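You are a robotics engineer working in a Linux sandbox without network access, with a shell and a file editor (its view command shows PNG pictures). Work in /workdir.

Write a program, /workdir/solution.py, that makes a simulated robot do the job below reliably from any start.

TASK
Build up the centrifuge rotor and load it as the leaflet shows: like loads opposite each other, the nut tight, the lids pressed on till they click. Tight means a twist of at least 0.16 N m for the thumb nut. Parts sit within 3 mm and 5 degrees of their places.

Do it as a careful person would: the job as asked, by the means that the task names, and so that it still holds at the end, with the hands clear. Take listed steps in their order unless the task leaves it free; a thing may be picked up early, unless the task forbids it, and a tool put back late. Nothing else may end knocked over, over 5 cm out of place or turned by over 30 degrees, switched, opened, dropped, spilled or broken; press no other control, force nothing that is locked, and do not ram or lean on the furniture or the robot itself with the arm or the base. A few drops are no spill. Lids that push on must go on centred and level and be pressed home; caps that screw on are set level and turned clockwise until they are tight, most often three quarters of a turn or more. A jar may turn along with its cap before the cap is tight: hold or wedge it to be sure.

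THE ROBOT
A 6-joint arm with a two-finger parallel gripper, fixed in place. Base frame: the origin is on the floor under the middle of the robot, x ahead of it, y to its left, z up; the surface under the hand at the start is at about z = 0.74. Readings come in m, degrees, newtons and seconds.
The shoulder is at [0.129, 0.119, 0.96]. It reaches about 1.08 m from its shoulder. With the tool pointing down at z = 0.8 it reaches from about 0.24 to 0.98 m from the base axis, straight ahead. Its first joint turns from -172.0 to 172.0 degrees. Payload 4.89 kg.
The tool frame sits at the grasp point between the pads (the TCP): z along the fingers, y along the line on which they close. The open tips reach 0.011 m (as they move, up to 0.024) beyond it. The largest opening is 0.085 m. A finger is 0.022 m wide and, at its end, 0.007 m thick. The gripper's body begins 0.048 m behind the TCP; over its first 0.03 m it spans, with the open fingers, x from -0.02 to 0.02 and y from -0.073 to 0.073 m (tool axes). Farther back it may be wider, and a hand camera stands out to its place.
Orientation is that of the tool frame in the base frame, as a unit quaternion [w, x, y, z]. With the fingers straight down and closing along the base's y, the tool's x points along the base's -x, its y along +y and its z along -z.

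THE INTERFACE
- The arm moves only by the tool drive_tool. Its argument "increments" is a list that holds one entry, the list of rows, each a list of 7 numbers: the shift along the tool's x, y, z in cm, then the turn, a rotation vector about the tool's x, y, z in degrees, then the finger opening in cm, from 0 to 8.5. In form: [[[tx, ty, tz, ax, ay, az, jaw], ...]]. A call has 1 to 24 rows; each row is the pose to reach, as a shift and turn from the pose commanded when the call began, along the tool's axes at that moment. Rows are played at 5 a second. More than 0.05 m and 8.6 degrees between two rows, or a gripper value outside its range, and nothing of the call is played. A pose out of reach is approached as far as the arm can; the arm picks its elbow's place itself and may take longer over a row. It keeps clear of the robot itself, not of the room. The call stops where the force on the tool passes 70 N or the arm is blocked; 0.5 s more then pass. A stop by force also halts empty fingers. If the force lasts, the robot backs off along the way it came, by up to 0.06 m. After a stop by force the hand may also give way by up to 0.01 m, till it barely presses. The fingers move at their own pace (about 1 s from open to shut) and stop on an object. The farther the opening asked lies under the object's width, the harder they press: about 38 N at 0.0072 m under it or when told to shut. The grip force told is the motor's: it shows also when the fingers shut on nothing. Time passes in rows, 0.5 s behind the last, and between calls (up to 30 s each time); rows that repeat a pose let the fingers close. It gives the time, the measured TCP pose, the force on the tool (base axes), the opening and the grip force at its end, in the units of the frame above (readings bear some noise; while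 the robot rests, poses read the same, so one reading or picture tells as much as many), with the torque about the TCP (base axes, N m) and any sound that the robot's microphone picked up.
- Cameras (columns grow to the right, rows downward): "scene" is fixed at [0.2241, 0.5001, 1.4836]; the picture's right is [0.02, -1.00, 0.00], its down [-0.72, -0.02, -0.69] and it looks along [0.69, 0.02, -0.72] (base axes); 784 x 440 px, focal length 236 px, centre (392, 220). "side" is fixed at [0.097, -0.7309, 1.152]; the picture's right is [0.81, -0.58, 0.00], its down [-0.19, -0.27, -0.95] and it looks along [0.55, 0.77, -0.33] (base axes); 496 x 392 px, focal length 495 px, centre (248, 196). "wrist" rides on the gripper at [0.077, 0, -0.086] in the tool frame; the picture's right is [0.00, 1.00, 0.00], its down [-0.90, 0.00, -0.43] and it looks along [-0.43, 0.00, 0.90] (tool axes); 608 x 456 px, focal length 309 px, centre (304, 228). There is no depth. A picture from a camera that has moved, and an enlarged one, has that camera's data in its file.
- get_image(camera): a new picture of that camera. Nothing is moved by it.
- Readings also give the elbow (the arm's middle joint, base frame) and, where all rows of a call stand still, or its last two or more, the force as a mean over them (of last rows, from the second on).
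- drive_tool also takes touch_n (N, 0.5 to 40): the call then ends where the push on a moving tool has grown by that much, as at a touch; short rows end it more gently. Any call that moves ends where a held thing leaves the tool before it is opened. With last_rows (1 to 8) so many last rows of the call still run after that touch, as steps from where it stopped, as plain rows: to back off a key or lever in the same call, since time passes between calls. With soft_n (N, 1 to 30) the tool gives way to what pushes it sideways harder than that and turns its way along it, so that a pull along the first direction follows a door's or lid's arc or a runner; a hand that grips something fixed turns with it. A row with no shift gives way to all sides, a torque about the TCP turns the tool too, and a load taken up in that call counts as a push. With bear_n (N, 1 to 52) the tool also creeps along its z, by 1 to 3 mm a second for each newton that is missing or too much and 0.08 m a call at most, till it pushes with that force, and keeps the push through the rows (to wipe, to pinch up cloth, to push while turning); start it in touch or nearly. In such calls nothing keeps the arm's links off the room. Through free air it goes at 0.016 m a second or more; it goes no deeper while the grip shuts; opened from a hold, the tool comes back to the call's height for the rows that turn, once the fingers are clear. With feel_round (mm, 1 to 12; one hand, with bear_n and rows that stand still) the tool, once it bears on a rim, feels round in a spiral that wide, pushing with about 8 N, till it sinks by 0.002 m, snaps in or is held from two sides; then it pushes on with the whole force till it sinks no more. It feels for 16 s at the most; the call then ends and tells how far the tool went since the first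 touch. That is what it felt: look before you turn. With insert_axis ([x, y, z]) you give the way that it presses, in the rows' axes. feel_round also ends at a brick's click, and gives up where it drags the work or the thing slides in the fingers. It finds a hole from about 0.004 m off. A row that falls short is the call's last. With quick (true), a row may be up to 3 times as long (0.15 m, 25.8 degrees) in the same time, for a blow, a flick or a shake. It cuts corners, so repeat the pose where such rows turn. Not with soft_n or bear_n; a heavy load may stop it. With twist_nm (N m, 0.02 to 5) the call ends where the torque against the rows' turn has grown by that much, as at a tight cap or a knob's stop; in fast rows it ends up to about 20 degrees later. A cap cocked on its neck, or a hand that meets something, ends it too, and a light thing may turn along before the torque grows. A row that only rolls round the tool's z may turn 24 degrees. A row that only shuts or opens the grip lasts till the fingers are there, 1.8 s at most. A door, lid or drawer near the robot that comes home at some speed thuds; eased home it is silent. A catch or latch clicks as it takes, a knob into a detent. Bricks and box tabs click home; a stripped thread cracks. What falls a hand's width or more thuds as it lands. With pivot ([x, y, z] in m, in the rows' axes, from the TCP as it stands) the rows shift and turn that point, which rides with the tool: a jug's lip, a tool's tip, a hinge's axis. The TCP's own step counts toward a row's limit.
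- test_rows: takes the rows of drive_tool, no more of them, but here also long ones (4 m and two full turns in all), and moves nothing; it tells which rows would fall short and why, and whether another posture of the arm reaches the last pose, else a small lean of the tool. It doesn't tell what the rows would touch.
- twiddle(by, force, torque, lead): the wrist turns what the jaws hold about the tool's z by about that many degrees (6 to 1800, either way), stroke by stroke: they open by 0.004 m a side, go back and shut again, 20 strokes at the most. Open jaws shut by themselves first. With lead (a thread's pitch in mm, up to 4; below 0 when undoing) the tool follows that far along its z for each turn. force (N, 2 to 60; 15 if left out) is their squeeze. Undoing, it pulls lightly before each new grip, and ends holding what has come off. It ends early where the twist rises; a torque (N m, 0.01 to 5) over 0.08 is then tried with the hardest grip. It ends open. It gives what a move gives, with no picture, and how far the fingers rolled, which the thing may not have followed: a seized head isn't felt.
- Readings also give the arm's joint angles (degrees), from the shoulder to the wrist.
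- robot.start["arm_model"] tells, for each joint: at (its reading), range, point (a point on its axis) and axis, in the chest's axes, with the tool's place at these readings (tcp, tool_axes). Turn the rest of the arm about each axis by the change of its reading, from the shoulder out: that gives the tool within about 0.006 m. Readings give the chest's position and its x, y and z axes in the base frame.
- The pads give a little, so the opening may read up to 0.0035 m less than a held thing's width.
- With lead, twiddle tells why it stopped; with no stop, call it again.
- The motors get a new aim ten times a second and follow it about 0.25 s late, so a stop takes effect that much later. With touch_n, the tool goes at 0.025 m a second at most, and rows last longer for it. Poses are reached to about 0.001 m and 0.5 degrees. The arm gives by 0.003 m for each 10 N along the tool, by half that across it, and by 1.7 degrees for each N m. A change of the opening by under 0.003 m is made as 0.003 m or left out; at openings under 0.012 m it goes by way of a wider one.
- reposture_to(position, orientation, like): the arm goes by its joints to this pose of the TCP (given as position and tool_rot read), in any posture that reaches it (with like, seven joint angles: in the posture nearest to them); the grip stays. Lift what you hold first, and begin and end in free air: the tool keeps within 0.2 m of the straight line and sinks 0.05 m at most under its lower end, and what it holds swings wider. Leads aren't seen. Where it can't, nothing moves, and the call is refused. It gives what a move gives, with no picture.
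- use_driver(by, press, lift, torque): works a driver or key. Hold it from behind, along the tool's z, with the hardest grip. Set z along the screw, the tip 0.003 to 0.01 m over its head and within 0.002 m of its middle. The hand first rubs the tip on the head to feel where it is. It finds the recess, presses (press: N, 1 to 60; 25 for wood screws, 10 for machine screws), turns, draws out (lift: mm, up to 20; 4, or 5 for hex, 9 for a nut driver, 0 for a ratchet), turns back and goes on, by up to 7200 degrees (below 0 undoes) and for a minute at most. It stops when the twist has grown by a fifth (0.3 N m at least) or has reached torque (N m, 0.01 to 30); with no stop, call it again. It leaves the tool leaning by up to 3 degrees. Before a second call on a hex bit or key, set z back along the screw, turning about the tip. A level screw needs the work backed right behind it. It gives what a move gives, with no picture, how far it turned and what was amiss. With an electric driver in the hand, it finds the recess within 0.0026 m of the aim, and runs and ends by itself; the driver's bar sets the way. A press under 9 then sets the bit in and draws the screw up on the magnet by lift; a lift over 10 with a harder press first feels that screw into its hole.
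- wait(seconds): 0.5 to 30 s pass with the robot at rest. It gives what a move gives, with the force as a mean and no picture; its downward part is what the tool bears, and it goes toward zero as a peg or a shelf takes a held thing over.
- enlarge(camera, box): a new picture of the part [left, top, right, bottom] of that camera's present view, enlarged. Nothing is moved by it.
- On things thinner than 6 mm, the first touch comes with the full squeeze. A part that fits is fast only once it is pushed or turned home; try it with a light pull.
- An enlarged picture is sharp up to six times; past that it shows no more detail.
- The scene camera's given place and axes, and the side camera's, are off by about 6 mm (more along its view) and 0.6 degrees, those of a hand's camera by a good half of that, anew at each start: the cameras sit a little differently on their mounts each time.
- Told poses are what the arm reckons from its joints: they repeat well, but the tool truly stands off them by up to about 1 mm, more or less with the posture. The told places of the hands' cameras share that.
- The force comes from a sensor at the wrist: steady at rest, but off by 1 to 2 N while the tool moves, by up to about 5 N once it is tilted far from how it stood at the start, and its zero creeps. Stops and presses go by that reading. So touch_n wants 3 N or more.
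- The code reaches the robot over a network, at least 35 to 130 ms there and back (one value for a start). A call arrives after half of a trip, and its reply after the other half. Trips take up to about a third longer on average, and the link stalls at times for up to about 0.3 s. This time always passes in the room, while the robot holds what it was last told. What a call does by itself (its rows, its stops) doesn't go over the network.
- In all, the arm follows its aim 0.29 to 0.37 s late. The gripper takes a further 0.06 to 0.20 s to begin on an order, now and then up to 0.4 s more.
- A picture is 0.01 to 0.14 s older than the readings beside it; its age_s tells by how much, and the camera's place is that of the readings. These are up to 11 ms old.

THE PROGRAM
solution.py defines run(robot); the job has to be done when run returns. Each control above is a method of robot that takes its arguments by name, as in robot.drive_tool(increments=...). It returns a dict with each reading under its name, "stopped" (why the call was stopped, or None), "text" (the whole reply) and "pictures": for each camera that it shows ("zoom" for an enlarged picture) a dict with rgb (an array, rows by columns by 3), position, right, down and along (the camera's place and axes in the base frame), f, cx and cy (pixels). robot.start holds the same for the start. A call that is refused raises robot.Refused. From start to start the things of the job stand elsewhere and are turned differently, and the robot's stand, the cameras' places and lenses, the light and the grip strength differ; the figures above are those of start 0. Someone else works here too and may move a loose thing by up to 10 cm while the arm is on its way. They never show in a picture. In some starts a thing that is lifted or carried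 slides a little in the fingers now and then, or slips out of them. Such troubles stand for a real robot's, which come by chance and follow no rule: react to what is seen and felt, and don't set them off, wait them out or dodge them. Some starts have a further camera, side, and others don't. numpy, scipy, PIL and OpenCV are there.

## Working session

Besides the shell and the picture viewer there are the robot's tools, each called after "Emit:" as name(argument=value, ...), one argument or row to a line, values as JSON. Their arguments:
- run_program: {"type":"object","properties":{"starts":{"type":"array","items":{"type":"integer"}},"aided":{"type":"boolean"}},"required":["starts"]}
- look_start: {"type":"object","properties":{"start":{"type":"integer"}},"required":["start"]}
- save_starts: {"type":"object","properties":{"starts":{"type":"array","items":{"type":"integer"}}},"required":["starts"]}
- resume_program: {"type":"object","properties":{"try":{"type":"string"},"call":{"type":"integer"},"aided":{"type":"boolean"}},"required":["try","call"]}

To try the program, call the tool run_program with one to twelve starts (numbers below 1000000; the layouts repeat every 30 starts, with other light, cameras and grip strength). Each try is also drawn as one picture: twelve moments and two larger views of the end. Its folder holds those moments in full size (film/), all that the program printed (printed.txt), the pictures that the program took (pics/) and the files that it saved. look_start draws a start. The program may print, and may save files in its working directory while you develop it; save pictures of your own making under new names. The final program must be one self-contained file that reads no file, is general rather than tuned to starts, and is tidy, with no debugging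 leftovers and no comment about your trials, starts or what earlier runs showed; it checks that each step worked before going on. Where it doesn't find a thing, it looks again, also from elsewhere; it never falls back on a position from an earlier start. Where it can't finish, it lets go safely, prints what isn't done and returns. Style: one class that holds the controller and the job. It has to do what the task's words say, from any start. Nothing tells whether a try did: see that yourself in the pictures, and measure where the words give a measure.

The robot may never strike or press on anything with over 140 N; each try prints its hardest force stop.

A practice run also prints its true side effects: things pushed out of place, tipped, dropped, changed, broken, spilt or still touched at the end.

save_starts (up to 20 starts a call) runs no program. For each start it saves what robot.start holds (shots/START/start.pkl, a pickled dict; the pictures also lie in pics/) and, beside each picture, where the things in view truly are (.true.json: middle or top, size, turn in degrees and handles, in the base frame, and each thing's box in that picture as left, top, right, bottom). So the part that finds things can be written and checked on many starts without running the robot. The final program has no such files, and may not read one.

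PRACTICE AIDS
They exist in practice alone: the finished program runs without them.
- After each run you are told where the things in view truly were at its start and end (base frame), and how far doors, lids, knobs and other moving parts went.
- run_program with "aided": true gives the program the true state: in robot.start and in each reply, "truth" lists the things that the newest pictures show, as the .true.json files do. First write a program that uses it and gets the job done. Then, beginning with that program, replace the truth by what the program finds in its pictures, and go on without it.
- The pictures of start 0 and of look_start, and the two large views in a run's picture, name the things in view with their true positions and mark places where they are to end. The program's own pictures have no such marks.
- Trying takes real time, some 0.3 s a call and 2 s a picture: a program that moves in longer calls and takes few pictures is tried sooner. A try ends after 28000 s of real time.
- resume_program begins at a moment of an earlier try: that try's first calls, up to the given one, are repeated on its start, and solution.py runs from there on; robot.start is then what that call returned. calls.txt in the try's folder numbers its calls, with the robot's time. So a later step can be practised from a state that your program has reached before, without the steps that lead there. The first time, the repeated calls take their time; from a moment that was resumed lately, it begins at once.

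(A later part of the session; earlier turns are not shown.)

```bash
cd /workdir && cat dev/build.sh && wc -l dev/*.py && cat dev/p1_geom.py dev/p2_kinds.py dev/p3_view.py dev/p4_arm.py
```

```text
cd /workdir; cat dev/p1_geom.py dev/p2_kinds.py dev/p3_view.py dev/p4_arm.py dev/p5_find.py dev/p6_job.py > tmp/clean.py
if [ "$1" = final ]; then cp tmp/clean.py solution.py; else cat tmp/clean.py dev/trace.py > solution.py; fi
python -m pyflakes solution.py 2>/dev/null; python -c "import ast;ast.parse(open('solution.py').read())"; wc -l tmp/clean.py
    35 dev/arm0.py
    62 dev/base.py
    10 dev/cal0.py
    46 dev/cal1.py
    10 dev/data.py
    15 dev/e1.py
    24 dev/e2.py
    23 dev/e3.py
    14 dev/e4.py
    34 dev/e5.py
    24 dev/e6.py
    24 dev/e7.py
    46 dev/e8.py
    16 dev/fing.py
    96 dev/measure.py
    13 dev/mont.py
   154 dev/p1_geom.py
   116 dev/p2_kinds.py
    82 dev/p3_view.py
   123 dev/p4_arm.py
   240 dev/p5_find.py
   580 dev/p6_job.py
    14 dev/pm.py
    47 dev/rect.py
    76 dev/trace.py
  1924 total
import functools
import itertools
from types import SimpleNamespace as Record

import cv2
import numpy as np
from scipy import ndimage, optimize
from scipy.spatial.transform import Rotation

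MM = 0.001
TABLE = 0.74
WIDEST = 0.085
UP = np.array([0.0, 0.0, 1.0])


# ---------------------------------------------------------------- poses (4 x 4 matrices, metres)

def shift(x=0.0, y=0.0, z=0.0):
    pose = np.eye(4)
    pose[:3, 3] = x, y, z
    return pose


def turn(axis, degrees):
    pose = np.eye(4)
    pose[:3, :3] = Rotation.from_euler(axis, degrees, degrees=True).as_matrix()
    return pose


def nudge(six):
    """The pose of a shift and a rotation vector."""
    pose = shift(*six[:3])
    pose[:3, :3] = Rotation.from_rotvec(six[3:]).as_matrix()
    return pose


def as_six(pose):
    return np.r_[pose[:3, 3], Rotation.from_matrix(pose[:3, :3]).as_rotvec()]


def inverse(pose):
    back = np.eye(4)
    back[:3, :3] = pose[:3, :3].T
    back[:3, 3] = -pose[:3, :3].T @ pose[:3, 3]
    return back


def carry(pose, points):
    return np.asarray(points) @ pose[:3, :3].T + pose[:3, 3]


def dot(one, other):
    return np.einsum('...i,...i->...', one, other)


def unit(vectors):
    return vectors / np.sqrt(dot(vectors, vectors) + 1e-24)[..., None]


def heading(vector):
    return np.degrees(np.arctan2(vector[1], vector[0]))


def wrap(degrees, period=360.0):
    return (degrees + period / 2) % period - period / 2


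# ---------------------------------------------------------------- shapes (given in millimetres)

def ring(z, half_x, half_y=None, radius=None, facets=6):
    """A level rectangle with rounded corners, or a circle if only half_x is given."""
    if half_y is None:
        angle = np.arange(32) * np.pi / 16
        return np.c_[half_x * np.cos(angle), half_x * np.sin(angle), np.full(32, z)]
    points = []
    for k, (sx, sy) in enumerate([(1, 1), (-1, 1), (-1, -1), (1, -1)]):
        for angle in (k + np.linspace(0, 1, facets + 1)) * np.pi / 2:
            points.append([sx * (half_x - radius) + radius * np.cos(angle),
                           sy * (half_y - radius) + radius * np.sin(angle), z])
    return np.array(points)


def loft(rings, pose=np.eye(4), spacing=2.0, skip=(), painted=True):
    """Samples the edges of a surface that runs through the rings, but for the rings in skip.

    Each row holds a point, the edge's direction, the normals of the two faces that meet there,
    whether the edge is sharp (the others only show as outline) and whether it has the part's colour.
    """
    rings = np.array(rings, float) * MM
    following = np.roll(rings, -1, axis=1)
    sides = unit(np.cross(following[:-1] - rings[:-1], rings[1:] - rings[:-1]))
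    caps = np.broadcast_to(UP, sides[:1].shape)
    faces = np.concatenate([-caps, sides, caps])
    rows = []

    def sample(start, end, one, other):
        length = np.linalg.norm(end - start)
        count = int(length / (spacing * MM) + 0.63) or 1
        for t in (np.arange(count) + 0.5) / count:
            rows.append([*(start + t * (end - start)), *((end - start) / length),
                         *one, *other, one @ other < 0.9, painted])

    for k, i in np.ndindex(rings.shape[:2]):
        if k not in skip:
            sample(rings[k, i], following[k, i], faces[k, i], faces[k + 1, i])
        if k < len(sides) and np.linalg.norm(rings[k + 1, i] - rings[k, i]) > 2.6 * MM:
            sample(rings[k, i], rings[k + 1, i], sides[k, i - 1], sides[k, i])
    return moved(np.array(rows), pose)


def moved(edges, pose):
    edges = edges.copy()
    edges[:, :12] = (edges[:, :12].reshape(-1, 4, 3) @ pose[:3, :3].T).reshape(-1, 12)
    edges[:, :3] += pose[:3, 3]
    return edges


def block(x, y, z, pose=np.eye(4)):
    """A box as its pose and half sizes; each extent is a (low, high) pair or a half size."""
    low, high = np.array([e if np.ndim(e) else (-e, e) for e in (x, y, z)], float).T * MM
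    return pose @ shift(*(low + high) / 2), (high - low) / 2


def placed(blocks, pose):
    return [(pose @ where, half) for where, half in blocks]


def behind(points, eye, blocks, grow=-0.3 * MM):
    """Which points the blocks hide from the eye."""
    if not blocks or not len(points):
        return np.zeros(len(points), bool)
    poses, halves = (np.array(column) for column in zip(*blocks))
    sights, offsets = unit(points - eye), poses[:, :3, 3] - eye
    middle = unit(sights.mean(0))
    spans = np.arcsin(np.minimum(np.linalg.norm(halves + 2 * MM, axis=1) / np.linalg.norm(offsets, axis=1), 1))
    near = np.arccos(np.clip(unit(offsets) @ middle, -1, 1)) < spans + np.arccos((sights @ middle).min() - 1e-9)
    enter, leave = np.zeros((near.sum(), 1)), np.ones((near.sum(), 1))
    for axes, half in zip(poses[near, :3, :3].T, halves[near].T + grow):
        way = axes.T @ (points - eye).T + 1e-12
        centre, half = dot(axes.T, offsets[near])[:, None] / way, half[:, None] / np.abs(way)
        enter, leave = np.maximum(enter, centre - half), np.minimum(leave, centre + half)
    return (enter < leave).any(0)


def gap(points, blocks, far=0.05):
    """The least distance from the points to the blocks, up to far; below zero if inside."""
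    least = far
    low, high = points.min(0), points.max(0)
    for pose, half in blocks:
        if np.linalg.norm(np.clip(pose[:3, 3], low, high) - pose[:3, 3]) < np.linalg.norm(half) + least:
            x, y, z = np.abs(pose[:3, :3].T @ (points - pose[:3, 3]).T) - half[:, None]
            outside = np.sqrt(sum(np.maximum(e, 0) ** 2 for e in (x, y, z)))
            least = min(least, (outside + np.minimum(np.maximum(np.maximum(x, y), z), 0)).min())
    return least


# ---------------------------------------------------------------- the parts (z up from the foot)

def disc(radius, z):
    """Blocks that fill a cylinder."""
    return [block(0.92 * radius, 0.38 * radius, z, turn('z', a)) for a in (0, 45, 90, 135)]


def make_kind(name, count, paint, period, edges, solid, hull, rests=(), grips=()):
    """A kind of part.

    It looks the same after a turn by period (0: any turn). Its solid blocks hide things, and its
    hull blocks are kept clear of. Rests are the turns in which it can lie, besides upright.
    Grips are pairs of a closing direction and a width, with the heights at which to take it.
    """
    edges = np.vstack(edges)
    poses = []
    for rest in [np.eye(4), *rests]:
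        points = carry(rest, edges[:, :3])
        low, high = points.min(0), points.max(0)
        poses.append(shift(*-(low + high)[:2] / 2, -low[2]) @ rest)
    return Record(name=name, count=count, paint=paint, period=period, edges=edges, solid=solid,
                  hull=hull, rests=poses, grips=grips, height=edges[:, 2].max(),
                  radius=np.hypot(edges[:, 0], edges[:, 1]).max(),
                  skin=np.unique(np.round(edges[:, :3] / 0.005), axis=0, return_index=True)[1])


def stand_kind():
    edges = [loft([ring(0, 95, 95, 2, 2), ring(10, 95, 95, 2, 2), ring(11, 94, 94, 1, 2)], spacing=6),
             loft([ring(11, 22), ring(15, 17), ring(46, 17)], skip=[1]),
             loft([ring(46, 7, 7, 1.6, 3), ring(76.7, 7, 7, 1.6, 3), ring(80, 5, 5, 0.1, 3)]),
             loft([ring(80, 4), ring(93, 4), ring(95, 3)], skip=[0, 1])]
    solid = [block(94, 94, (0, 11)), *disc(17, (11, 46)), block(6.5, 6.5, (46, 77)), block(3, 3, (80, 93))]
    hull = [block(95, 95, (0, 11)), block(17, 17, (11, 46)), block(7, 7, (46, 95))]
    return make_kind('stand', 1, 'plain', 90, edges, solid, hull)


def rotor_kind():
    half = [(75.2, 0), (81.1, 5.9), (81.1, 22), (73.5, 22), (70, 18.5), (70, 11.5),
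            (62.2, 11.5), (62.2, 18.5), (58.7, 22)]
    outline = np.array(half + [(-x, z) for x, z in half[::-1]])
    arm = loft([np.c_[outline, np.full(len(outline), y)] for y in (29.9, 36.8)], turn('x', 90), 4)
    hub = loft([ring(12, 16, 16, 9.3), ring(35, 16, 16, 9.3), ring(36, 15, 15, 8.3),
                ring(36, 7.2, 7.2, 0.2), ring(34, 7.2, 7.2, 0.2)], skip=[0, 4])
    y = (-36.8, -29.9)
    beam = [block(59, y, (0, 22)), block(75, y, (0, 11.5)),
            block((73, 81), y, (6, 22)), block((-81, -73), y, (6, 22))]
    quarters = [turn('z', a) for a in (0, 90, 180, 270)]
    solid = [b for q in quarters for b in placed(beam, q)]
    solid += [block(31, 31, (0, 12)), block(15.5, 11, (0, 35)), block(11, 15.5, (0, 35))]
    hull = [block(81.1, y, (0, 22), q) for q in quarters] + [block(31, 31, (0, 12)), block(16, 16, (0, 36))]
    return make_kind('rotor', 1, 'black', 90, [moved(arm, q) for q in quarters] + [hub], solid, hull,
                     [turn('x', 180)], [(0, 32, [27])])


def nut_kind():
    edges = [loft([ring(2, 4.4), ring(0, 4.4), ring(0, 15.1), ring(16, 15.1), ring(16, 4.4), ring(14, 4.4)],
                  skip=[0, 5])]
    return make_kind('nut', 1, 'yellow', 0, edges, disc(15, (0, 16)), disc(15.1, (0, 16)),
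                     [turn('x', 90)], [(0, 30, [12])])


def bucket_kind():
    wall = [ring(z, 29 - inset, 20 - inset, 6 - inset)
            for z, inset in [(0, 1.6), (2, 0), (65.3, 0), (66.3, 1), (66.3, 2), (65.3, 3), (64, 3)]]
    pin = loft([ring(29, 3.5)[::2], ring(36.3, 3.5)[::2], ring(37, 2.8)[::2]],
               shift(z=0.0492) @ turn('y', 90), skip=[1])
    return make_kind('bucket', 4, 'plain', 180, [loft(wall, spacing=3, skip=[6]), pin, moved(pin, turn('z', 180))],
                     [block(28, 19, (1, 63))], [block(29, 20, (0, 66.3)), block(37, 3.5, (45.7, 52.7))],
                     [turn('x', 90), turn('y', 80.3), turn('x', 180)],
                     [(90, 40, [61, 35]), (0, 58, [62, 30])])


def adapter_kind(paint, radius, holes):
    body = [ring(z, 25.55 - inset, 16.55 - inset, 2, 1) for z, inset in [(0, 1), (1.7, 0), (73, 0)]]
    bores = [loft([ring(73, radius + 4), ring(73, radius + 1), ring(72, radius), ring(70, radius)],
                  shift(x * MM), skip=[0, 3]) for x in holes]
    return make_kind(paint + ' adapter', 2, paint, 180, [loft(body, spacing=3), *bores],
                     [block(24.5, 15.5, (1, 71))], [block(25.6, 16.6, (0, 73))],
                     [turn('x', 90), turn('y', 90), turn('x', 180)],
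                     [(90, 33, [72, 45]), (0, 51, [72, 45])])


def vial_kind(name, count, paint, body, cap, shoulder, height):
    edges = [loft([ring(0, body - 1), ring(1, body), ring(shoulder, body)], spacing=4, skip=[2], painted=False),
             loft([ring(shoulder, cap), ring(height - 1, cap), ring(height, cap - 1)])]
    return make_kind(name, count, paint, 0, edges, disc(cap, (shoulder, height - 1)) + disc(body, (1, shoulder)),
                     disc(cap, (0, height)), [turn('x', 89)], [(0, 2 * cap, [height - 9])])


def lid_kind():
    rim = loft([ring(0, 32.2, 23.3, 7.8), ring(8, 32.2, 23.3, 7.8), ring(10.25, 29.9, 21, 5.6)])
    dome = loft([ring(10.25, 29.9, 21, 5.6), ring(55, 29.9, 21, 5.6), ring(57.2, 27.7, 18.8, 3.4)],
                spacing=4, skip=[0], painted=False)
    return make_kind('lid', 4, 'teal', 180, [rim, dome], [block(30.7, 21.8, (0.5, 8))],
                     [block(32.2, 23.3, (0, 10)), block(29.9, 21, (10, 57.2))],
                     [turn('x', 92.6), turn('y', 92.6), turn('x', 180)],
                     [(90, 42, [38]), (0, 60, [38, 30])])


def rack_kind():
    holes = [(x, side * y, r) for x, y, r in [(-50.5, 26, 9.5), (-0.5, 26, 9.5), (51.5, 29, 13.5)]
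             for side in (1, -1)]
    bores = [loft([ring(35, r + 3), ring(35, r), ring(33, r)], shift(x * MM, y * MM), skip=[0, 2])[::2]
             for x, y, r in holes]
    body = loft([ring(0, 75, 50, 0.5, 1), ring(35, 75, 50, 0.5, 1)], spacing=5)
    return make_kind('rack', 1, 'plain', 360, [body, *bores], [block(74, 49, (0, 34))], [block(75, 50, (0, 35))])


STAND, ROTOR, NUT, BUCKET, LID, RACK = (
    stand_kind(), rotor_kind(), nut_kind(), bucket_kind(), lid_kind(), rack_kind())
BLUE, YELLOW = adapter_kind('blue', 8.5, [-12.5, 12.5]), adapter_kind('yellow', 13, [0])
TUBE = vial_kind('tube', 4, 'red', 7.8, 9.2, 87, 101)
BOTTLE = vial_kind('bottle', 2, 'green', 12.5, 13.7, 86.5, 100.3)
KINDS = [BLUE, YELLOW, BOTTLE, TUBE, ROTOR, LID, NUT, STAND, RACK, BUCKET]

# ---------------------------------------------------------------- pictures

def camera_pose(picture):
    pose = shift(*picture['position'])
    pose[:3, :3] = Rotation.from_matrix(np.c_[picture['right'], picture['down'], picture['along']]).as_matrix()
    return pose


def project(view, points):
    local = carry(inverse(view.pose), points)
    depth = np.maximum(local[..., 2], 1e-3)
    return view.f * local[..., :2] / depth[..., None] + view.centre, depth


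def rays(view, pixels):
    flat = (np.asarray(pixels, float) - view.centre) / view.f
    return np.concatenate([flat, np.ones(flat.shape[:-1] + (1,))], -1) @ view.pose[:3, :3].T


def softened(view, sigma):
    level = max(-1, int(round(2 * np.log2(sigma))))
    if level not in view.made:
        view.made[level] = cv2.GaussianBlur(view.rgb * np.uint16(64), (0, 0), 2 ** (level / 2))
    return view.made[level]


def read(image, pixels):
    pixels = (pixels - 0.5).astype(np.float32)
    return cv2.remap(image, pixels[..., 0], pixels[..., 1], cv2.INTER_LINEAR,
                     borderMode=cv2.BORDER_REPLICATE)


def in_frame(view, pixels, margin=3):
    return ((pixels > margin) & (pixels < np.array(view.rgb.shape[1::-1]) - margin)).all(-1)


def showing(view, shape, pose, others=()):
    """Indices of the shape's edge samples that the view should show."""
    edges = shape.edges
    middle, depth = project(view, carry(pose, [0, 0, shape.height / 2]))
    if not in_frame(view, middle, -2 * view.f * np.hypot(shape.radius, shape.height / 2) / depth):
        return np.zeros(0, int)
    eye = carry(inverse(pose), view.pose[:3, 3])
    sight = unit(eye - edges[:, :3])
    one, other = dot(sight, edges[:, 6:9]), dot(sight, edges[:, 9:12])
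    outline = one * other < 0
    crease = (edges[:, 12] > 0) & (np.minimum(one, other) > 0)
    end_on = np.abs(dot(sight, edges[:, 3:6])) > 0.97
    index = np.flatnonzero((outline | crease) & ~end_on)
    index = index[in_frame(view, project(view, carry(pose, edges[index, :3]))[0])]
    index = index[~behind(edges[index, :3], eye, shape.solid)]
    return index[~behind(carry(pose, edges[index, :3]), view.pose[:3, 3], others, 0.7 * MM)]


def match_edges(view, edges, reach):
    """Looks across each edge sample, as far as reach (m), for a step in the picture.

    Gives the pixels, their normals, the step's offset along them, its weight, and the
    metres to a pixel.
    """
    pixels, depth = project(view, edges[:, :3])
    along = unit(project(view, edges[:, :3] + 1e-4 * edges[:, 3:6])[0] - pixels)
    across = along[:, ::-1] * [1, -1]
    scale = depth / view.f
    span = max(reach / np.median(scale), 2.0)
    step = max(span / 7, 0.6)
    offsets = np.arange(-10, 11) * step
    image = softened(view, max(0.8 * step, 0.8))
    line = pixels[:, None] + offsets[:, None] * across[:, None]
    profile = sum(read(image, line + k * 1.5 * step * along[:, None]) for k in (-1, 0, 1)) / (3 * 64)
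    change = profile[:, 2:] - profile[:, :-2]
    slope = np.sqrt(dot(change, change) / 3) * 200 / view.white.mean()
    before, middle, after = slope[:, :-2], slope[:, 1:-1], slope[:, 2:]
    peak = (middle >= before) & (middle > after)
    place = offsets[2:-2] + step * 0.5 * (before - after) / np.minimum(before - 2 * middle + after, -1e-6)
    strength = peak * middle ** 2 / (middle ** 2 + 25)
    best = (strength * middle ** 0.3 * np.exp(-np.minimum((place / span) ** 2, 9))).argmax(1)
    rows = np.arange(len(best))
    weight = strength[rows, best]
    return pixels, across, np.where(weight > 0, place[rows, best], span), weight, scale



# ---------------------------------------------------------------- the arm and its hand

def hand_at(x, y, z, yaw, lean=0.0):
    """The tool pointing down, turned by yaw and leaning about its closing axis."""
    return shift(x, y, z) @ turn('z', yaw) @ turn('y', 180 + lean)


def measure_arm(start):
    """The link lengths and joint ranges, from the arm's own model."""
    model = start['arm_model']
    base, shoulder, _, elbow, wrist, knuckle, flange = np.array(model['point'])
    side, reach, spin = np.array(model['axis'])[[1, 5, 6]]
    centre = knuckle + reach * ((flange - knuckle) @ reach)
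    return Record(foot=base + start['chest position'], side=(knuckle - base) @ side,
                  upper=np.linalg.norm(np.cross(elbow - shoulder, side)),
                  fore=np.linalg.norm(np.cross(wrist - elbow, side)),
                  wrist=np.linalg.norm(centre - knuckle), hand=(model['tcp'] - centre) @ spin,
                  limits=np.delete(np.array(model['range']), 2, axis=0))


def joints_for(arm, tool):
    """The six joint angles (degrees) for a tool pose, elbow up; None if it is out of reach."""
    centre = tool[:3, 3] - arm.hand * tool[:3, 2] - arm.foot
    radius = np.hypot(*centre[:2])
    if radius < arm.side + 0.05:
        return None
    swing = np.arctan2(centre[1], centre[0]) - np.arcsin(arm.side / radius)
    out = np.array([np.cos(swing), np.sin(swing), 0.0])
    side = np.array([-out[1], out[0], 0.0])
    link = unit(np.cross(tool[:3, 2], side))
    wrist = centre - arm.wrist * link
    span = np.array([wrist @ out, wrist[2]])
    bend = (span @ span - arm.upper ** 2 - arm.fore ** 2) / (2 * arm.upper * arm.fore)
    if abs(bend) > 1:
        return None
    bend = np.arccos(bend)
    lift = np.arctan2(*span) - np.arctan2(arm.fore * np.sin(bend), arm.upper + arm.fore * np.cos(bend))
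    return np.degrees([swing, lift, bend, lift + bend + np.arctan2(link[2], link @ out),
                       np.arccos(np.clip(tool[:3, 2] @ side, -1, 1)),
                       np.arctan2(link @ tool[:3, 1], -link @ tool[:3, 0])])


def posture(arm, angles):
    """The tool pose at these joint angles, and the chain of points from elbow to wrist."""
    swing, lift, bend, tip, tilt, spin = np.radians(angles)
    out = np.array([np.cos(swing), np.sin(swing), 0.0])
    side = np.array([-out[1], out[0], 0.0])
    link = np.cos(tip - lift - bend) * out + np.sin(tip - lift - bend) * UP
    elbow = arm.foot + arm.upper * (np.sin(lift) * out + np.cos(lift) * UP)
    wrist = elbow + arm.fore * (np.sin(lift + bend) * out + np.cos(lift + bend) * UP)
    centre = wrist + arm.side * side + arm.wrist * link
    z = np.cos(tilt) * side + np.sin(tilt) * np.cross(side, link)
    x = -np.cos(spin) * link - np.sin(spin) * np.cross(z, link)
    tool = shift(*centre + arm.hand * z)
    tool[:3, :3] = np.c_[x, np.cross(z, x), z]
    return tool, np.array([elbow, wrist, wrist + arm.side * side, centre])


def rows_between(start, goal, step=0.045):
    """How many rows it takes from one pose to another, with at most step (m) and 8 degrees to a row."""
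    six = as_six(inverse(start) @ goal)
    return max(np.linalg.norm(six[:3]) / step, np.degrees(np.linalg.norm(six[3:])) / 8)


def line(start, goal, step=0.045):
    six, count = as_six(inverse(start) @ goal), int(rows_between(start, goal, step)) + 1
    return [start @ nudge(six * k / count) for k in range(1, count + 1)]


def arc(arm, start, goal):
    """The poses of the way on which all joints turn evenly."""
    ends = joints_for(arm, start), joints_for(arm, goal)
    way = [posture(arm, angles)[0] for angles in np.linspace(*ends, 9)]
    count = 8 * max(map(rows_between, way, way[1:]))
    return [posture(arm, angles)[0] for angles in np.linspace(*ends, int(count) + 2)[1:]]


def lean_of(tool):
    return np.degrees(np.arccos(np.clip(-tool[2, 2], -1, 1)))


def tip_reach(width):
    """How far the finger tips reach beyond the tool's origin at this opening."""
    return np.sqrt(0.0565 ** 2 - (width / 2 - 0.005) ** 2) - 0.0314


def hand_blocks(width):
    """The hand in the tool frame: pads first, then links, palm, body and camera."""
    h, t = width / 2 / MM, tip_reach(width) / MM
    finger = [(11, (h, h + 6.5), (t - 37.5, t)), (7.5, (h + 6.5, h + 13.5), (t - 45, t - 6)),
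              (14, (h, h + 32), (t - 60, t - 38)), (19.5, (20, 61 + 12 * h / 42.5), (-95, t - 55))]
    return [block(*sizes, turn('z', a)) for sizes in finger for a in (0, 180)] + [
        block(20, 42, (-100, -48)), block(36, 36, (-220, -97)),
        block((-57, -33), 15, (-122, -78)), block((62, 100), 13, (-118, -78))]


@functools.lru_cache(None)
def hand_points(millimetres):
    """Points all over the hand at this opening."""
    points = []
    for pose, half in hand_blocks(millimetres * MM):
        spacing = 0.007 if half.min() < 0.005 else 0.016
        grid = np.array(list(itertools.product(*[np.linspace(-1, 1, int(2 * h / spacing) + 2) for h in half])))
        points.append(carry(pose, grid[np.abs(grid).max(1) == 1] * half))
    return np.vstack(points)


@functools.lru_cache(None)
def holds_for(name):
    """The ways to hold a kind of part: the tool's pose in the part's frame, widths and a cost."""
    kind, holds = next(kind for kind in KINDS if kind.name == name), []
    for rank, (closing, width, heights) in enumerate(kind.grips):
        for (order, height), lean, bite in itertools.product(enumerate(heights), range(-165, 181, 15), (8, 4, 0)):
            tool = (hand_at(0, 0, height * MM, closing - 90, lean) @ shift(z=bite * MM - tip_reach(width * MM)))
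            openings = [opening for opening in (round(width) + extra for extra in (18, 11, 7))
                        if gap(carry(tool, hand_points(opening)), kind.hull) > 1.0 * MM
                        and gap(carry(tool @ shift(z=-0.02), hand_points(opening)), kind.hull) > 1.0 * MM]
            if openings:
                holds.append(Record(tool=tool, width=round(width), openings=openings,
                                    cost=1.5 * rank + 0.5 * order + (8 - bite) / 4))
    return holds
```

```bash
cd /workdir && cat dev/p5_find.py dev/trace.py
```

```text
# ---------------------------------------------------------------- fitting shapes to pictures

HUES = {'red': (0, 20, 0.4), 'yellow': (45, 19, 0.45), 'green': (135, 27, 0.33),
        'teal': (186, 20, 0.2), 'blue': (222, 17, 0.4)}


def tint(view, paint):
    """Where a view shows one of the parts' colours, as 0 or 255."""
    if paint not in view.made:
        level = cv2.GaussianBlur(view.rgb, (0, 0), 0.7) / view.white.astype(np.float32)
        hue, sat, value = cv2.split(cv2.cvtColor(level, cv2.COLOR_RGB2HSV))
        masks = {name: (np.abs((hue + 180 - middle) % 360 - 180) < half) & (sat > least) & (value > 0.16)
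                 for name, (middle, half, least) in HUES.items()}
        masks['black'] = (value < 0.36) & ((sat < 0.35) | (value < 0.16))
        masks['plain'] = (value > 0.3) & (sat < 0.2)
        for name, mask in masks.items():
            view.made[name] = cv2.dilate(mask * np.uint8(255), np.ones((3, 3))) & unhidden(view)
    return view.made[paint]


def unhidden(view):
    """Where the hand leaves the view free, as 0 or 255."""
    if 'free' not in view.made:
        rows, cols = view.rgb.shape[:2]
        eye, pixels = view.pose[:3, 3], np.mgrid[4:cols:8, 4:rows:8].T
        hidden = behind(eye + rays(view, pixels).reshape(-1, 3), eye, view.hand, 2 * MM)
        view.made['free'] = cv2.resize(~hidden.reshape(pixels.shape[:2]) * np.uint8(255), (cols, rows))
    return view.made['free']


def edge_runs(view):
    """How the edges in a view run if they are level, as the cosine and sine of twice the angle."""
    if 'runs' not in view.made:
        rows, cols = view.rgb.shape[:2]
        picture = cv2.GaussianBlur(view.rgb.astype(np.float32), (0, 0), 0.7)
        u, v = ((np.arange(n, dtype=np.float32) + 0.5 - float(c)) / float(view.f)
                for n, c in zip((cols, rows), view.centre))
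        du, dv = cv2.Sobel(picture, -1, 1, 0), cv2.Sobel(picture, -1, 0, 1)
        dx, dy = (du * (a - c * u[None, :, None]) + dv * (b - c * v[:, None, None])
                  for a, b, c in view.pose[:2, :3].tolist())
        runs = cv2.merge([np.einsum('ijk,ijk->ij', a, b) for a, b in ((dx + dy, dx - dy), (dx, 2 * dy))])
        runs /= (np.einsum('ijk,ijk->ij', dx, dx) + np.einsum('ijk,ijk->ij', dy, dy)
                 + float(0.2 * view.white.mean()) ** 2)[..., None]
        runs = cv2.GaussianBlur(runs, (0, 0), 1.6 * MM * view.f / (view.pose[2, 3] - TABLE))
        view.made['runs'] = runs * (unhidden(view) > 0)[..., None]
    return view.made['runs']


def warped(view, image, origin, right, down, size):
    """An image of the view, laid on the plane grid with this origin and these steps."""
    lens = np.array([[view.f, 0, view.centre[0] - 0.5], [0, view.f, view.centre[1] - 0.5], [0, 0, 1]])
    matrix = lens @ view.pose[:3, :3].T @ np.c_[right, down, origin - view.pose[:3, 3]]
    return cv2.warpPerspective(image, matrix, size, flags=cv2.INTER_LINEAR | cv2.WARP_INVERSE_MAP)


def misfit(view, kind, pose, reach, others):
    """For each edge sample in view: its point, the way it is pulled, how far, and the weight."""
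    edges = moved(kind.edges[showing(view, kind, pose, view.hand + others)], pose)
    if len(edges) < 12:
        return None
    pixels, across, offset, strength, scale = match_edges(view, edges, reach)
    local = carry(inverse(view.pose), edges[:, :3])
    pull = np.c_[across, -(across * local[:, :2]).sum(1) / local[:, 2]] @ view.pose[:3, :3].T
    gap = offset * scale
    weight = strength / (1 + (gap / np.maximum(reach / 2, scale)) ** 2) ** 2
    return Record(points=edges[:, :3], pixels=pixels, painted=edges[:, 13] > 0, pull=pull, gap=gap,
                  weight=weight * min(1, 60 / len(edges)) / ((0.2 * MM) ** 2 + (0.5 * scale) ** 2),
                  met=strength * np.exp(-(gap / np.hypot(0.4 * MM, 0.8 * scale)) ** 2))


def slopes(found, frame):
    """How the gaps change with a small shift and turn in the frame."""
    pull = found.pull @ frame[:3, :3]
    return np.c_[pull, np.cross(carry(inverse(frame), found.points), pull)]


def spread(x, y, z, about_x, about_y, about_z):
    """What is expected of a pose's error (mm, degrees), as weights."""
    return np.r_[np.array([x, y, z]) * MM, np.radians([about_x, about_y, about_z])] ** -2


ON_TABLE = spread(20, 20, 0.01, 0.01, 0.01, 30)


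def fit(kind, pose, views, others, prior=ON_TABLE, frame=None, reaches=(4, 3, 2, 1.2, 0.8)):
    """The pose near the given one at which the kind's edges best meet those in the views."""
    frame = shift(*carry(pose, [0, 0, kind.height / 2])) if frame is None else frame
    local, six = inverse(frame) @ pose, np.zeros(6)
    for reach in reaches:
        matrix, vector = np.diag(prior), -prior * six
        for view in views:
            found = misfit(view, kind, pose, reach * MM, others)
            if found:
                rows = slopes(found, frame)
                matrix += rows.T @ (rows * found.weight[:, None])
                vector += rows.T @ (found.weight * found.gap)
        six = as_six(nudge(np.linalg.solve(matrix, vector)) @ nudge(six))
        pose = frame @ nudge(six) @ local
    return pose


def support(kind, pose, views, others):
    """How well the views bear out the kind at this pose (0 to 1), and on how many samples."""
    met, colour = [], []
    for view in views:
        found = misfit(view, kind, pose, 1.0 * MM, others)
        if found:
            met.extend(found.met)
            colour.extend(read(tint(view, kind.paint), found.pixels[None])[0, found.painted] / 255)
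    if not colour:
        return 0.0, 0
    return np.mean(met) * min(1.0, np.mean(colour) / 0.6), len(met)


CELL, RISE = 0.003, 0.005


def level_map(patch, level, name):
    """The mean of the views' edge runs, or of a colour, at a level over a patch of the table."""
    if (level, name) not in patch.maps:
        grid = np.r_[patch.low, TABLE + level * RISE], [CELL, 0, 0], [0, CELL, 0], patch.size
        total = np.zeros(patch.size[::-1] + (1 + (name == 'runs'),), np.float32)
        for view in patch.views:
            image = edge_runs(view) if name == 'runs' else unhidden(view) if name == 'free' else tint(view, name)
            cv2.accumulate(warped(view, image, *grid), total)
        layers = cv2.split(total)
        if name != 'free':
            count = level_map(patch, level, 'free')[0] + 80
            layers = [layer * (255 if name == 'runs' else 1) / count for layer in layers]
        patch.maps[level, name] = layers
    return patch.maps[level, name]


def guesses(patch, kind, rest):
    """Scores and poses, the likeliest first, for a kind that rests on the patch in the given way."""
    above = Record(pose=shift(z=3) @ turn('x', 180), f=100, centre=np.array([50, 50]), rgb=np.zeros((100, 100)))
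    edges = moved(kind.edges[showing(above, kind, rest)], rest)
    edges = edges[np.unique(np.round(edges[:, :3] / (kind.radius / 5 + MM)), axis=0, return_index=True)[1]]
    painted = edges[edges[:, 13] > 0]
    painted = painted[::len(painted) // 12 + 1]
    span = (kind.period or 1) if abs(rest[2, 2]) > 0.9 else 360
    extent = np.hypot(edges[:, 0], edges[:, 1]).max()
    pad = int(extent / CELL) + 2
    height, width = patch.size[1] - 2 * pad, patch.size[0] - 2 * pad

    def window(edge, name):
        col, row = np.round(edge[:2] / CELL).astype(int) + pad
        return [layer[row:row + height, col:col + width] for layer in level_map(patch, round(edge[2] / RISE), name)]

    best, best_yaw, score, colour = np.zeros((4, height, width), np.float32)
    for yaw in np.linspace(0, span, int(np.radians(span) * extent / 0.006) + 1, endpoint=False):
        score[:] = colour[:] = 0
        for edge in moved(edges, turn('z', yaw)):
            angle = 2 * np.arctan2(edge[3], -edge[4])
            for layer, factor in zip(window(edge, 'runs'), (np.cos(angle), np.sin(angle))):
                cv2.scaleAdd(layer, factor / len(edges), score, score)
        for edge in moved(painted, turn('z', yaw)):
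            cv2.scaleAdd(window(edge, kind.paint)[0], 1 / (0.6 * len(painted)), colour, colour)
        score *= np.minimum(colour, 1, out=colour)
        best_yaw[score > best] = yaw
        np.maximum(best, score, out=best)
    peaks = np.argwhere((best == cv2.dilate(best, np.ones((7, 7)))) & (best > 0.1))
    for row, col in sorted(peaks.tolist(), key=lambda peak: -best[tuple(peak)])[:60]:
        x, y = patch.low + (np.array([col, row]) + pad) * CELL
        yield best[row, col], shift(x, y, TABLE) @ turn('z', best_yaw[row, col]) @ rest


def raised_points(one, other):
    """Points above the table that two views from side by side both show clearly."""
    base = other.pose[:3, 3] - one.pose[:3, 3]
    right = unit(base)
    down = unit(np.cross(right, UP))
    ahead, f, size = np.cross(right, down), 260, (760, 480)
    corner = ahead - (size[0] * right + size[1] * down) / (2 * f)
    greys, frees = ([warped(view, image(view), view.pose[:3, 3] + corner, right / f, down / f, size)
                     for view in (one, other)]
                    for image in (lambda view: cv2.cvtColor(view.rgb, cv2.COLOR_RGB2GRAY), unhidden))
    least = int(f * np.linalg.norm(base) / (one.pose[2, 3] - TABLE + 0.9))
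    matcher = cv2.StereoBM_create(80, 11)
    matcher.setMinDisparity(least)
    matcher.setTextureThreshold(900)
    matcher.setUniquenessRatio(25)
    matcher.setDisp12MaxDiff(1)
    matcher.setSpeckleWindowSize(60)
    matcher.setSpeckleRange(12)
    disparity = matcher.compute(*greys) / 16
    frees = [cv2.erode(free, np.ones((15, 15))) > 200 for free in frees]
    rows, cols = np.nonzero((disparity > least) & frees[0])
    disparity = disparity[rows, cols]
    points = one.pose[:3, 3] + ((corner + (cols[:, None] * right + rows[:, None] * down) / f)
                                * (f * np.linalg.norm(base) / disparity)[:, None])
    return points[frees[1][rows, cols - disparity.astype(int)] & (points[:, 2] > TABLE + 0.025)]


def solids(things):
    return [piece for thing in things for piece in placed(thing.kind.solid, thing.pose)]


def hulls(things):
    return [piece for thing in things for piece in placed(thing.kind.hull, thing.pose)]


def skin(kind, pose):
    return carry(pose, kind.edges[kind.skin, :3])


def clashes(kind, pose, things):
    """Whether a part at this pose would take up room that known things hold."""
    things = [thing for thing in things if {thing.kind.name, kind.name} != {'tube', 'rack'}]
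    return gap(skin(kind, pose), hulls(things)) < -4 * MM or any(
        gap(skin(thing.kind, thing.pose), placed(kind.hull, pose)) < -4 * MM for thing in things)


def camera_mount(mount, views, marks, things):
    """The hand camera's place in the tool frame on which the views agree about the marks' tops.

    Gives the mount and the typical disagreement that is left (m).
    """
    tops = np.array([carry(mark.pose, [0, 0, mark.kind.height]) for mark in marks])
    sightings = []
    for view, (k, mark) in itertools.product(views, enumerate(marks)):
        others = solids(thing for thing in things if thing is not mark)
        if len(showing(view, mark.kind, mark.pose, view.hand + others)) > 0.8 * len(showing(view, mark.kind, mark.pose)) > 30:
            pose = fit(mark.kind, mark.pose, [view], others, spread(10, 10, 4, 0.3, 0.3, 3), reaches=(8, 6, 4, 3, 2, 1.2))
            if support(mark.kind, pose, [view], others)[0] > 0.4:
                top = carry(inverse(view.pose), carry(pose, [0, 0, mark.kind.height]))
                sightings.append((inverse(view.tool), k, top[:2] / top[2]))
    if len(sightings) < 12:
        return mount, np.inf
    backs, index, seen = (np.array(column) for column in zip(*sightings))

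    def misses(x):
        points = np.c_[tops[:, :2] + x[6:].reshape(-1, 2) * MM, tops[:, 2], np.ones(len(tops))][index]
        local = np.einsum('nij,nj->ni', inverse(mount @ nudge(x[:6] * MM)) @ backs, points)
        return np.r_[((local[:, :2] / local[:, 2:3] - seen) / 0.001).ravel(), x[:6] / 10]

    best = optimize.least_squares(misses, np.zeros(6 + 2 * len(marks)), loss='soft_l1')
    return mount @ nudge(best.x[:6] * MM), np.median(np.abs(best.fun)) * 0.001


# ================================================================ DEV HARNESS
import pickle, time, traceback, os
_T0 = time.time(); _LOG = open('log.txt', 'w', buffering=1); _REC = dict(replies=[], fits=[], views=[]); _DEPTH = [0]; _NPIC = [0]; _NCALL = [0]
def _say(*a): print('%4d %4d' % (time.time() - _T0, _NCALL[0]), ' ' * _DEPTH[0], *a, file=_LOG)
def _p(T): return '[%.1f %.1f %.1f|%.1f t%.1f]' % (*(T[:3, 3] * 1e3 - [0, 0, 740]), heading(T[:, 0]), np.degrees(np.arccos(min(1, abs(T[2, 2])))))
def _d(A, B):
    six = as_six(inverse(A) @ B); return '(%.1f %.1f %.1f|%.1f %.1f %.1f)' % (*six[:3] * 1e3, *np.degrees(six[3:]))
class _Robot:
    def __init__(s, r): s.r = r; s.start = r.start; s.Refused = r.Refused
    def __getattr__(s, name):
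        def call(**kw):
            _NCALL[0] += 1
            try: r = getattr(s.r, name)(**kw)
            except s.Refused as e:
                _say('REFUSED', name, str(e)[:200]); _REC['replies'].append((name, kw, 'refused')); raise
            if name in ('get_image', 'enlarge'): _NPIC[0] += 1
            _REC['replies'].append((name, kw, {k: ({c: {a: b for a, b in p.items() if a != 'rgb'} for c, p in v.items()} if k == 'pictures' else v) for k, v in r.items()}))
            extra = {k: v for k, v in r.items() if k in ('heard', 'would fall short', 'fingers rolled') or k.startswith('out of')}
            if name in ('drive_tool', 'twiddle') and (r['stopped'] or extra or len(kw) > 1):
                _say('.', name, {k: v for k, v in kw.items() if k != 'increments'}, 'z %.1f' % (r['position'][2] * 1e3 - 740), r['force'], r['wrist_torque'], r['grip_width'], (r['stopped'] or '')[:_STOPLEN], extra or '')
            elif extra: _say('.', name, str(extra)[:150])
            return r
        return call
_STOPLEN = 70
def _trace(name, before=None, after=None):
    f = getattr(RotorJob, name)
    def g(self, *a, **k):
        pre = before(self, *a, **k) if before else None
        if isinstance(pre, str): _say(name, pre)
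        _DEPTH[0] += 1
        try: r = f(self, *a, **k)
        except RuntimeError as e:
            if not getattr(e, 'said', 0): _say('!!', name, e); e.said = 1
            raise
        finally: _DEPTH[0] -= 1
        if after:
            t = after(self, r, pre, *a, **k)
            if t: _say(name, '->', t)
        return r
    setattr(RotorJob, name, g)
_support = support; _LAST = []
def support(kind, pose, views, others):
    r = _support(kind, pose, views, others); _LAST.append((kind.name, r, pose, [v.n for v in views])); del _LAST[:-400]; return r
def _pic(self, r, pre, *a):
    r.n = _NPIC[0] - 1; _REC['views'].append(dict(n=r.n, tool=r.tool, f=r.f, centre=r.centre, width=self.width, white=r.white, mount=self.mount, call=_NCALL[0], held=self.held and self.held.kind.name))
def _keep(self, tag, thing, views):
    _REC['fits'].append(dict(tag=tag, call=_NCALL[0], kind=thing.kind.name, pose=thing.pose, views=[v.n for v in views], others=[(t.kind.name, t.pose) for t in self.things if t is not thing]))
def _confirm(self, r, pre, thing, views, prior):
    if not _LAST: return '%s unseen' % thing.kind.name
    _keep(self, 'confirm', thing, views)
    if prior is not ON_TABLE or not r or _LAST[-1][1][0] < .45: return '%s %s q%.2f n%d %s %s #%d' % (thing.kind.name, r, *_LAST[-1][1], _p(_LAST[-1][2]), _d(pre[0], _LAST[-1][2]), len(_REC['fits']) - 1)
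def _grip(self, r, pre, view):
    _keep(self, 'grip', self.held, [view]); A = pre[0]; B = self.held.grip; c = np.array([0, 0, tip_reach(self.width) - .008]); M = shift(*-c) @ B @ inverse(A) @ shift(*c)
    return 'q0 %.2f best %.2f %s foot %s #%d' % (_LAST[0][1][0], max(x[1][0] for x in _LAST), _d(np.eye(4), M), ((B[:3, 3] - A[:3, 3]) * 1e3).round(1), len(_REC['fits']) - 1)
def _things(self, *a, **k): return ' '.join('%s%s' % (t.kind.name[:3], _p(t.pose)) for t in self.things if not t.base) + ' missing ' + str([k.name for k in KINDS if self.missing(k)])
_trace('picture', None, _pic)
_trace('confirm', lambda s, t, v, p: (_LAST.clear(), [t.pose])[1], _confirm)
_trace('measure_grip', lambda s, v: (_LAST.clear(), [s.held.grip])[1], _grip)
_trace('survey', lambda s, **k: '', _things)
_trace('search', lambda s, p: str(p.round(3)), _things)
_trace('calibrate', None, lambda s, *a: '%s %s' % ((s.mount[:3, 3] * 1e3).round(2), _d(s.told_mount, s.mount)))
_trace('put', lambda s, k, *a: '======== ' + k.name + ' clock %s' % s.reply['clock'], lambda s, r, pre, k, base, seat, *a: 'seat err ' + _d(base.pose @ seat @ turn('z', 0 if not k.period else k.period * round(heading((inverse(base.pose @ seat) @ r.pose)[:, 0]) / k.period)), r.pose))
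_trace('plan', None, lambda s, r, *a: 'none' if not r else 'cost %.1f (hold %.1f w%d take %.1f o%d lean %d leave %.1f o%d lean %d) %s' % (r.cost, r.hold.cost, r.hold.width, r.take.cost, r.take.opening * 1e3, lean_of(r.take.tool), r.leave.cost, r.leave.opening * 1e3, lean_of(r.leave.tool), _p(r.part.pose)))
_trace('take', None, lambda s, *a: 'width %.1f' % (s.width * 1e3))
_trace('close_in', None, lambda s, r, pre, goal, *a: 'err %s' % ((s.tool[:3, 3] - goal[:3, 3]) * 1e3).round(1))
for _n in ('insert', 'set_down', 'tighten', 'travel', 'look_at'): _trace(_n)
_run = run
def run(robot):
    _say('cpus', os.cpu_count(), 'workdir', os.path.exists('/workdir/dev'), os.getcwd())
    try: _run(_Robot(robot))
    except Exception: _say(traceback.format_exc()); print(traceback.format_exc()[-300:])
    finally:
        _say('END cpu %.0f' % time.process_time())
        _REC['start'] = robot.start; pickle.dump(_REC, open('rec.pkl', 'wb'))
```

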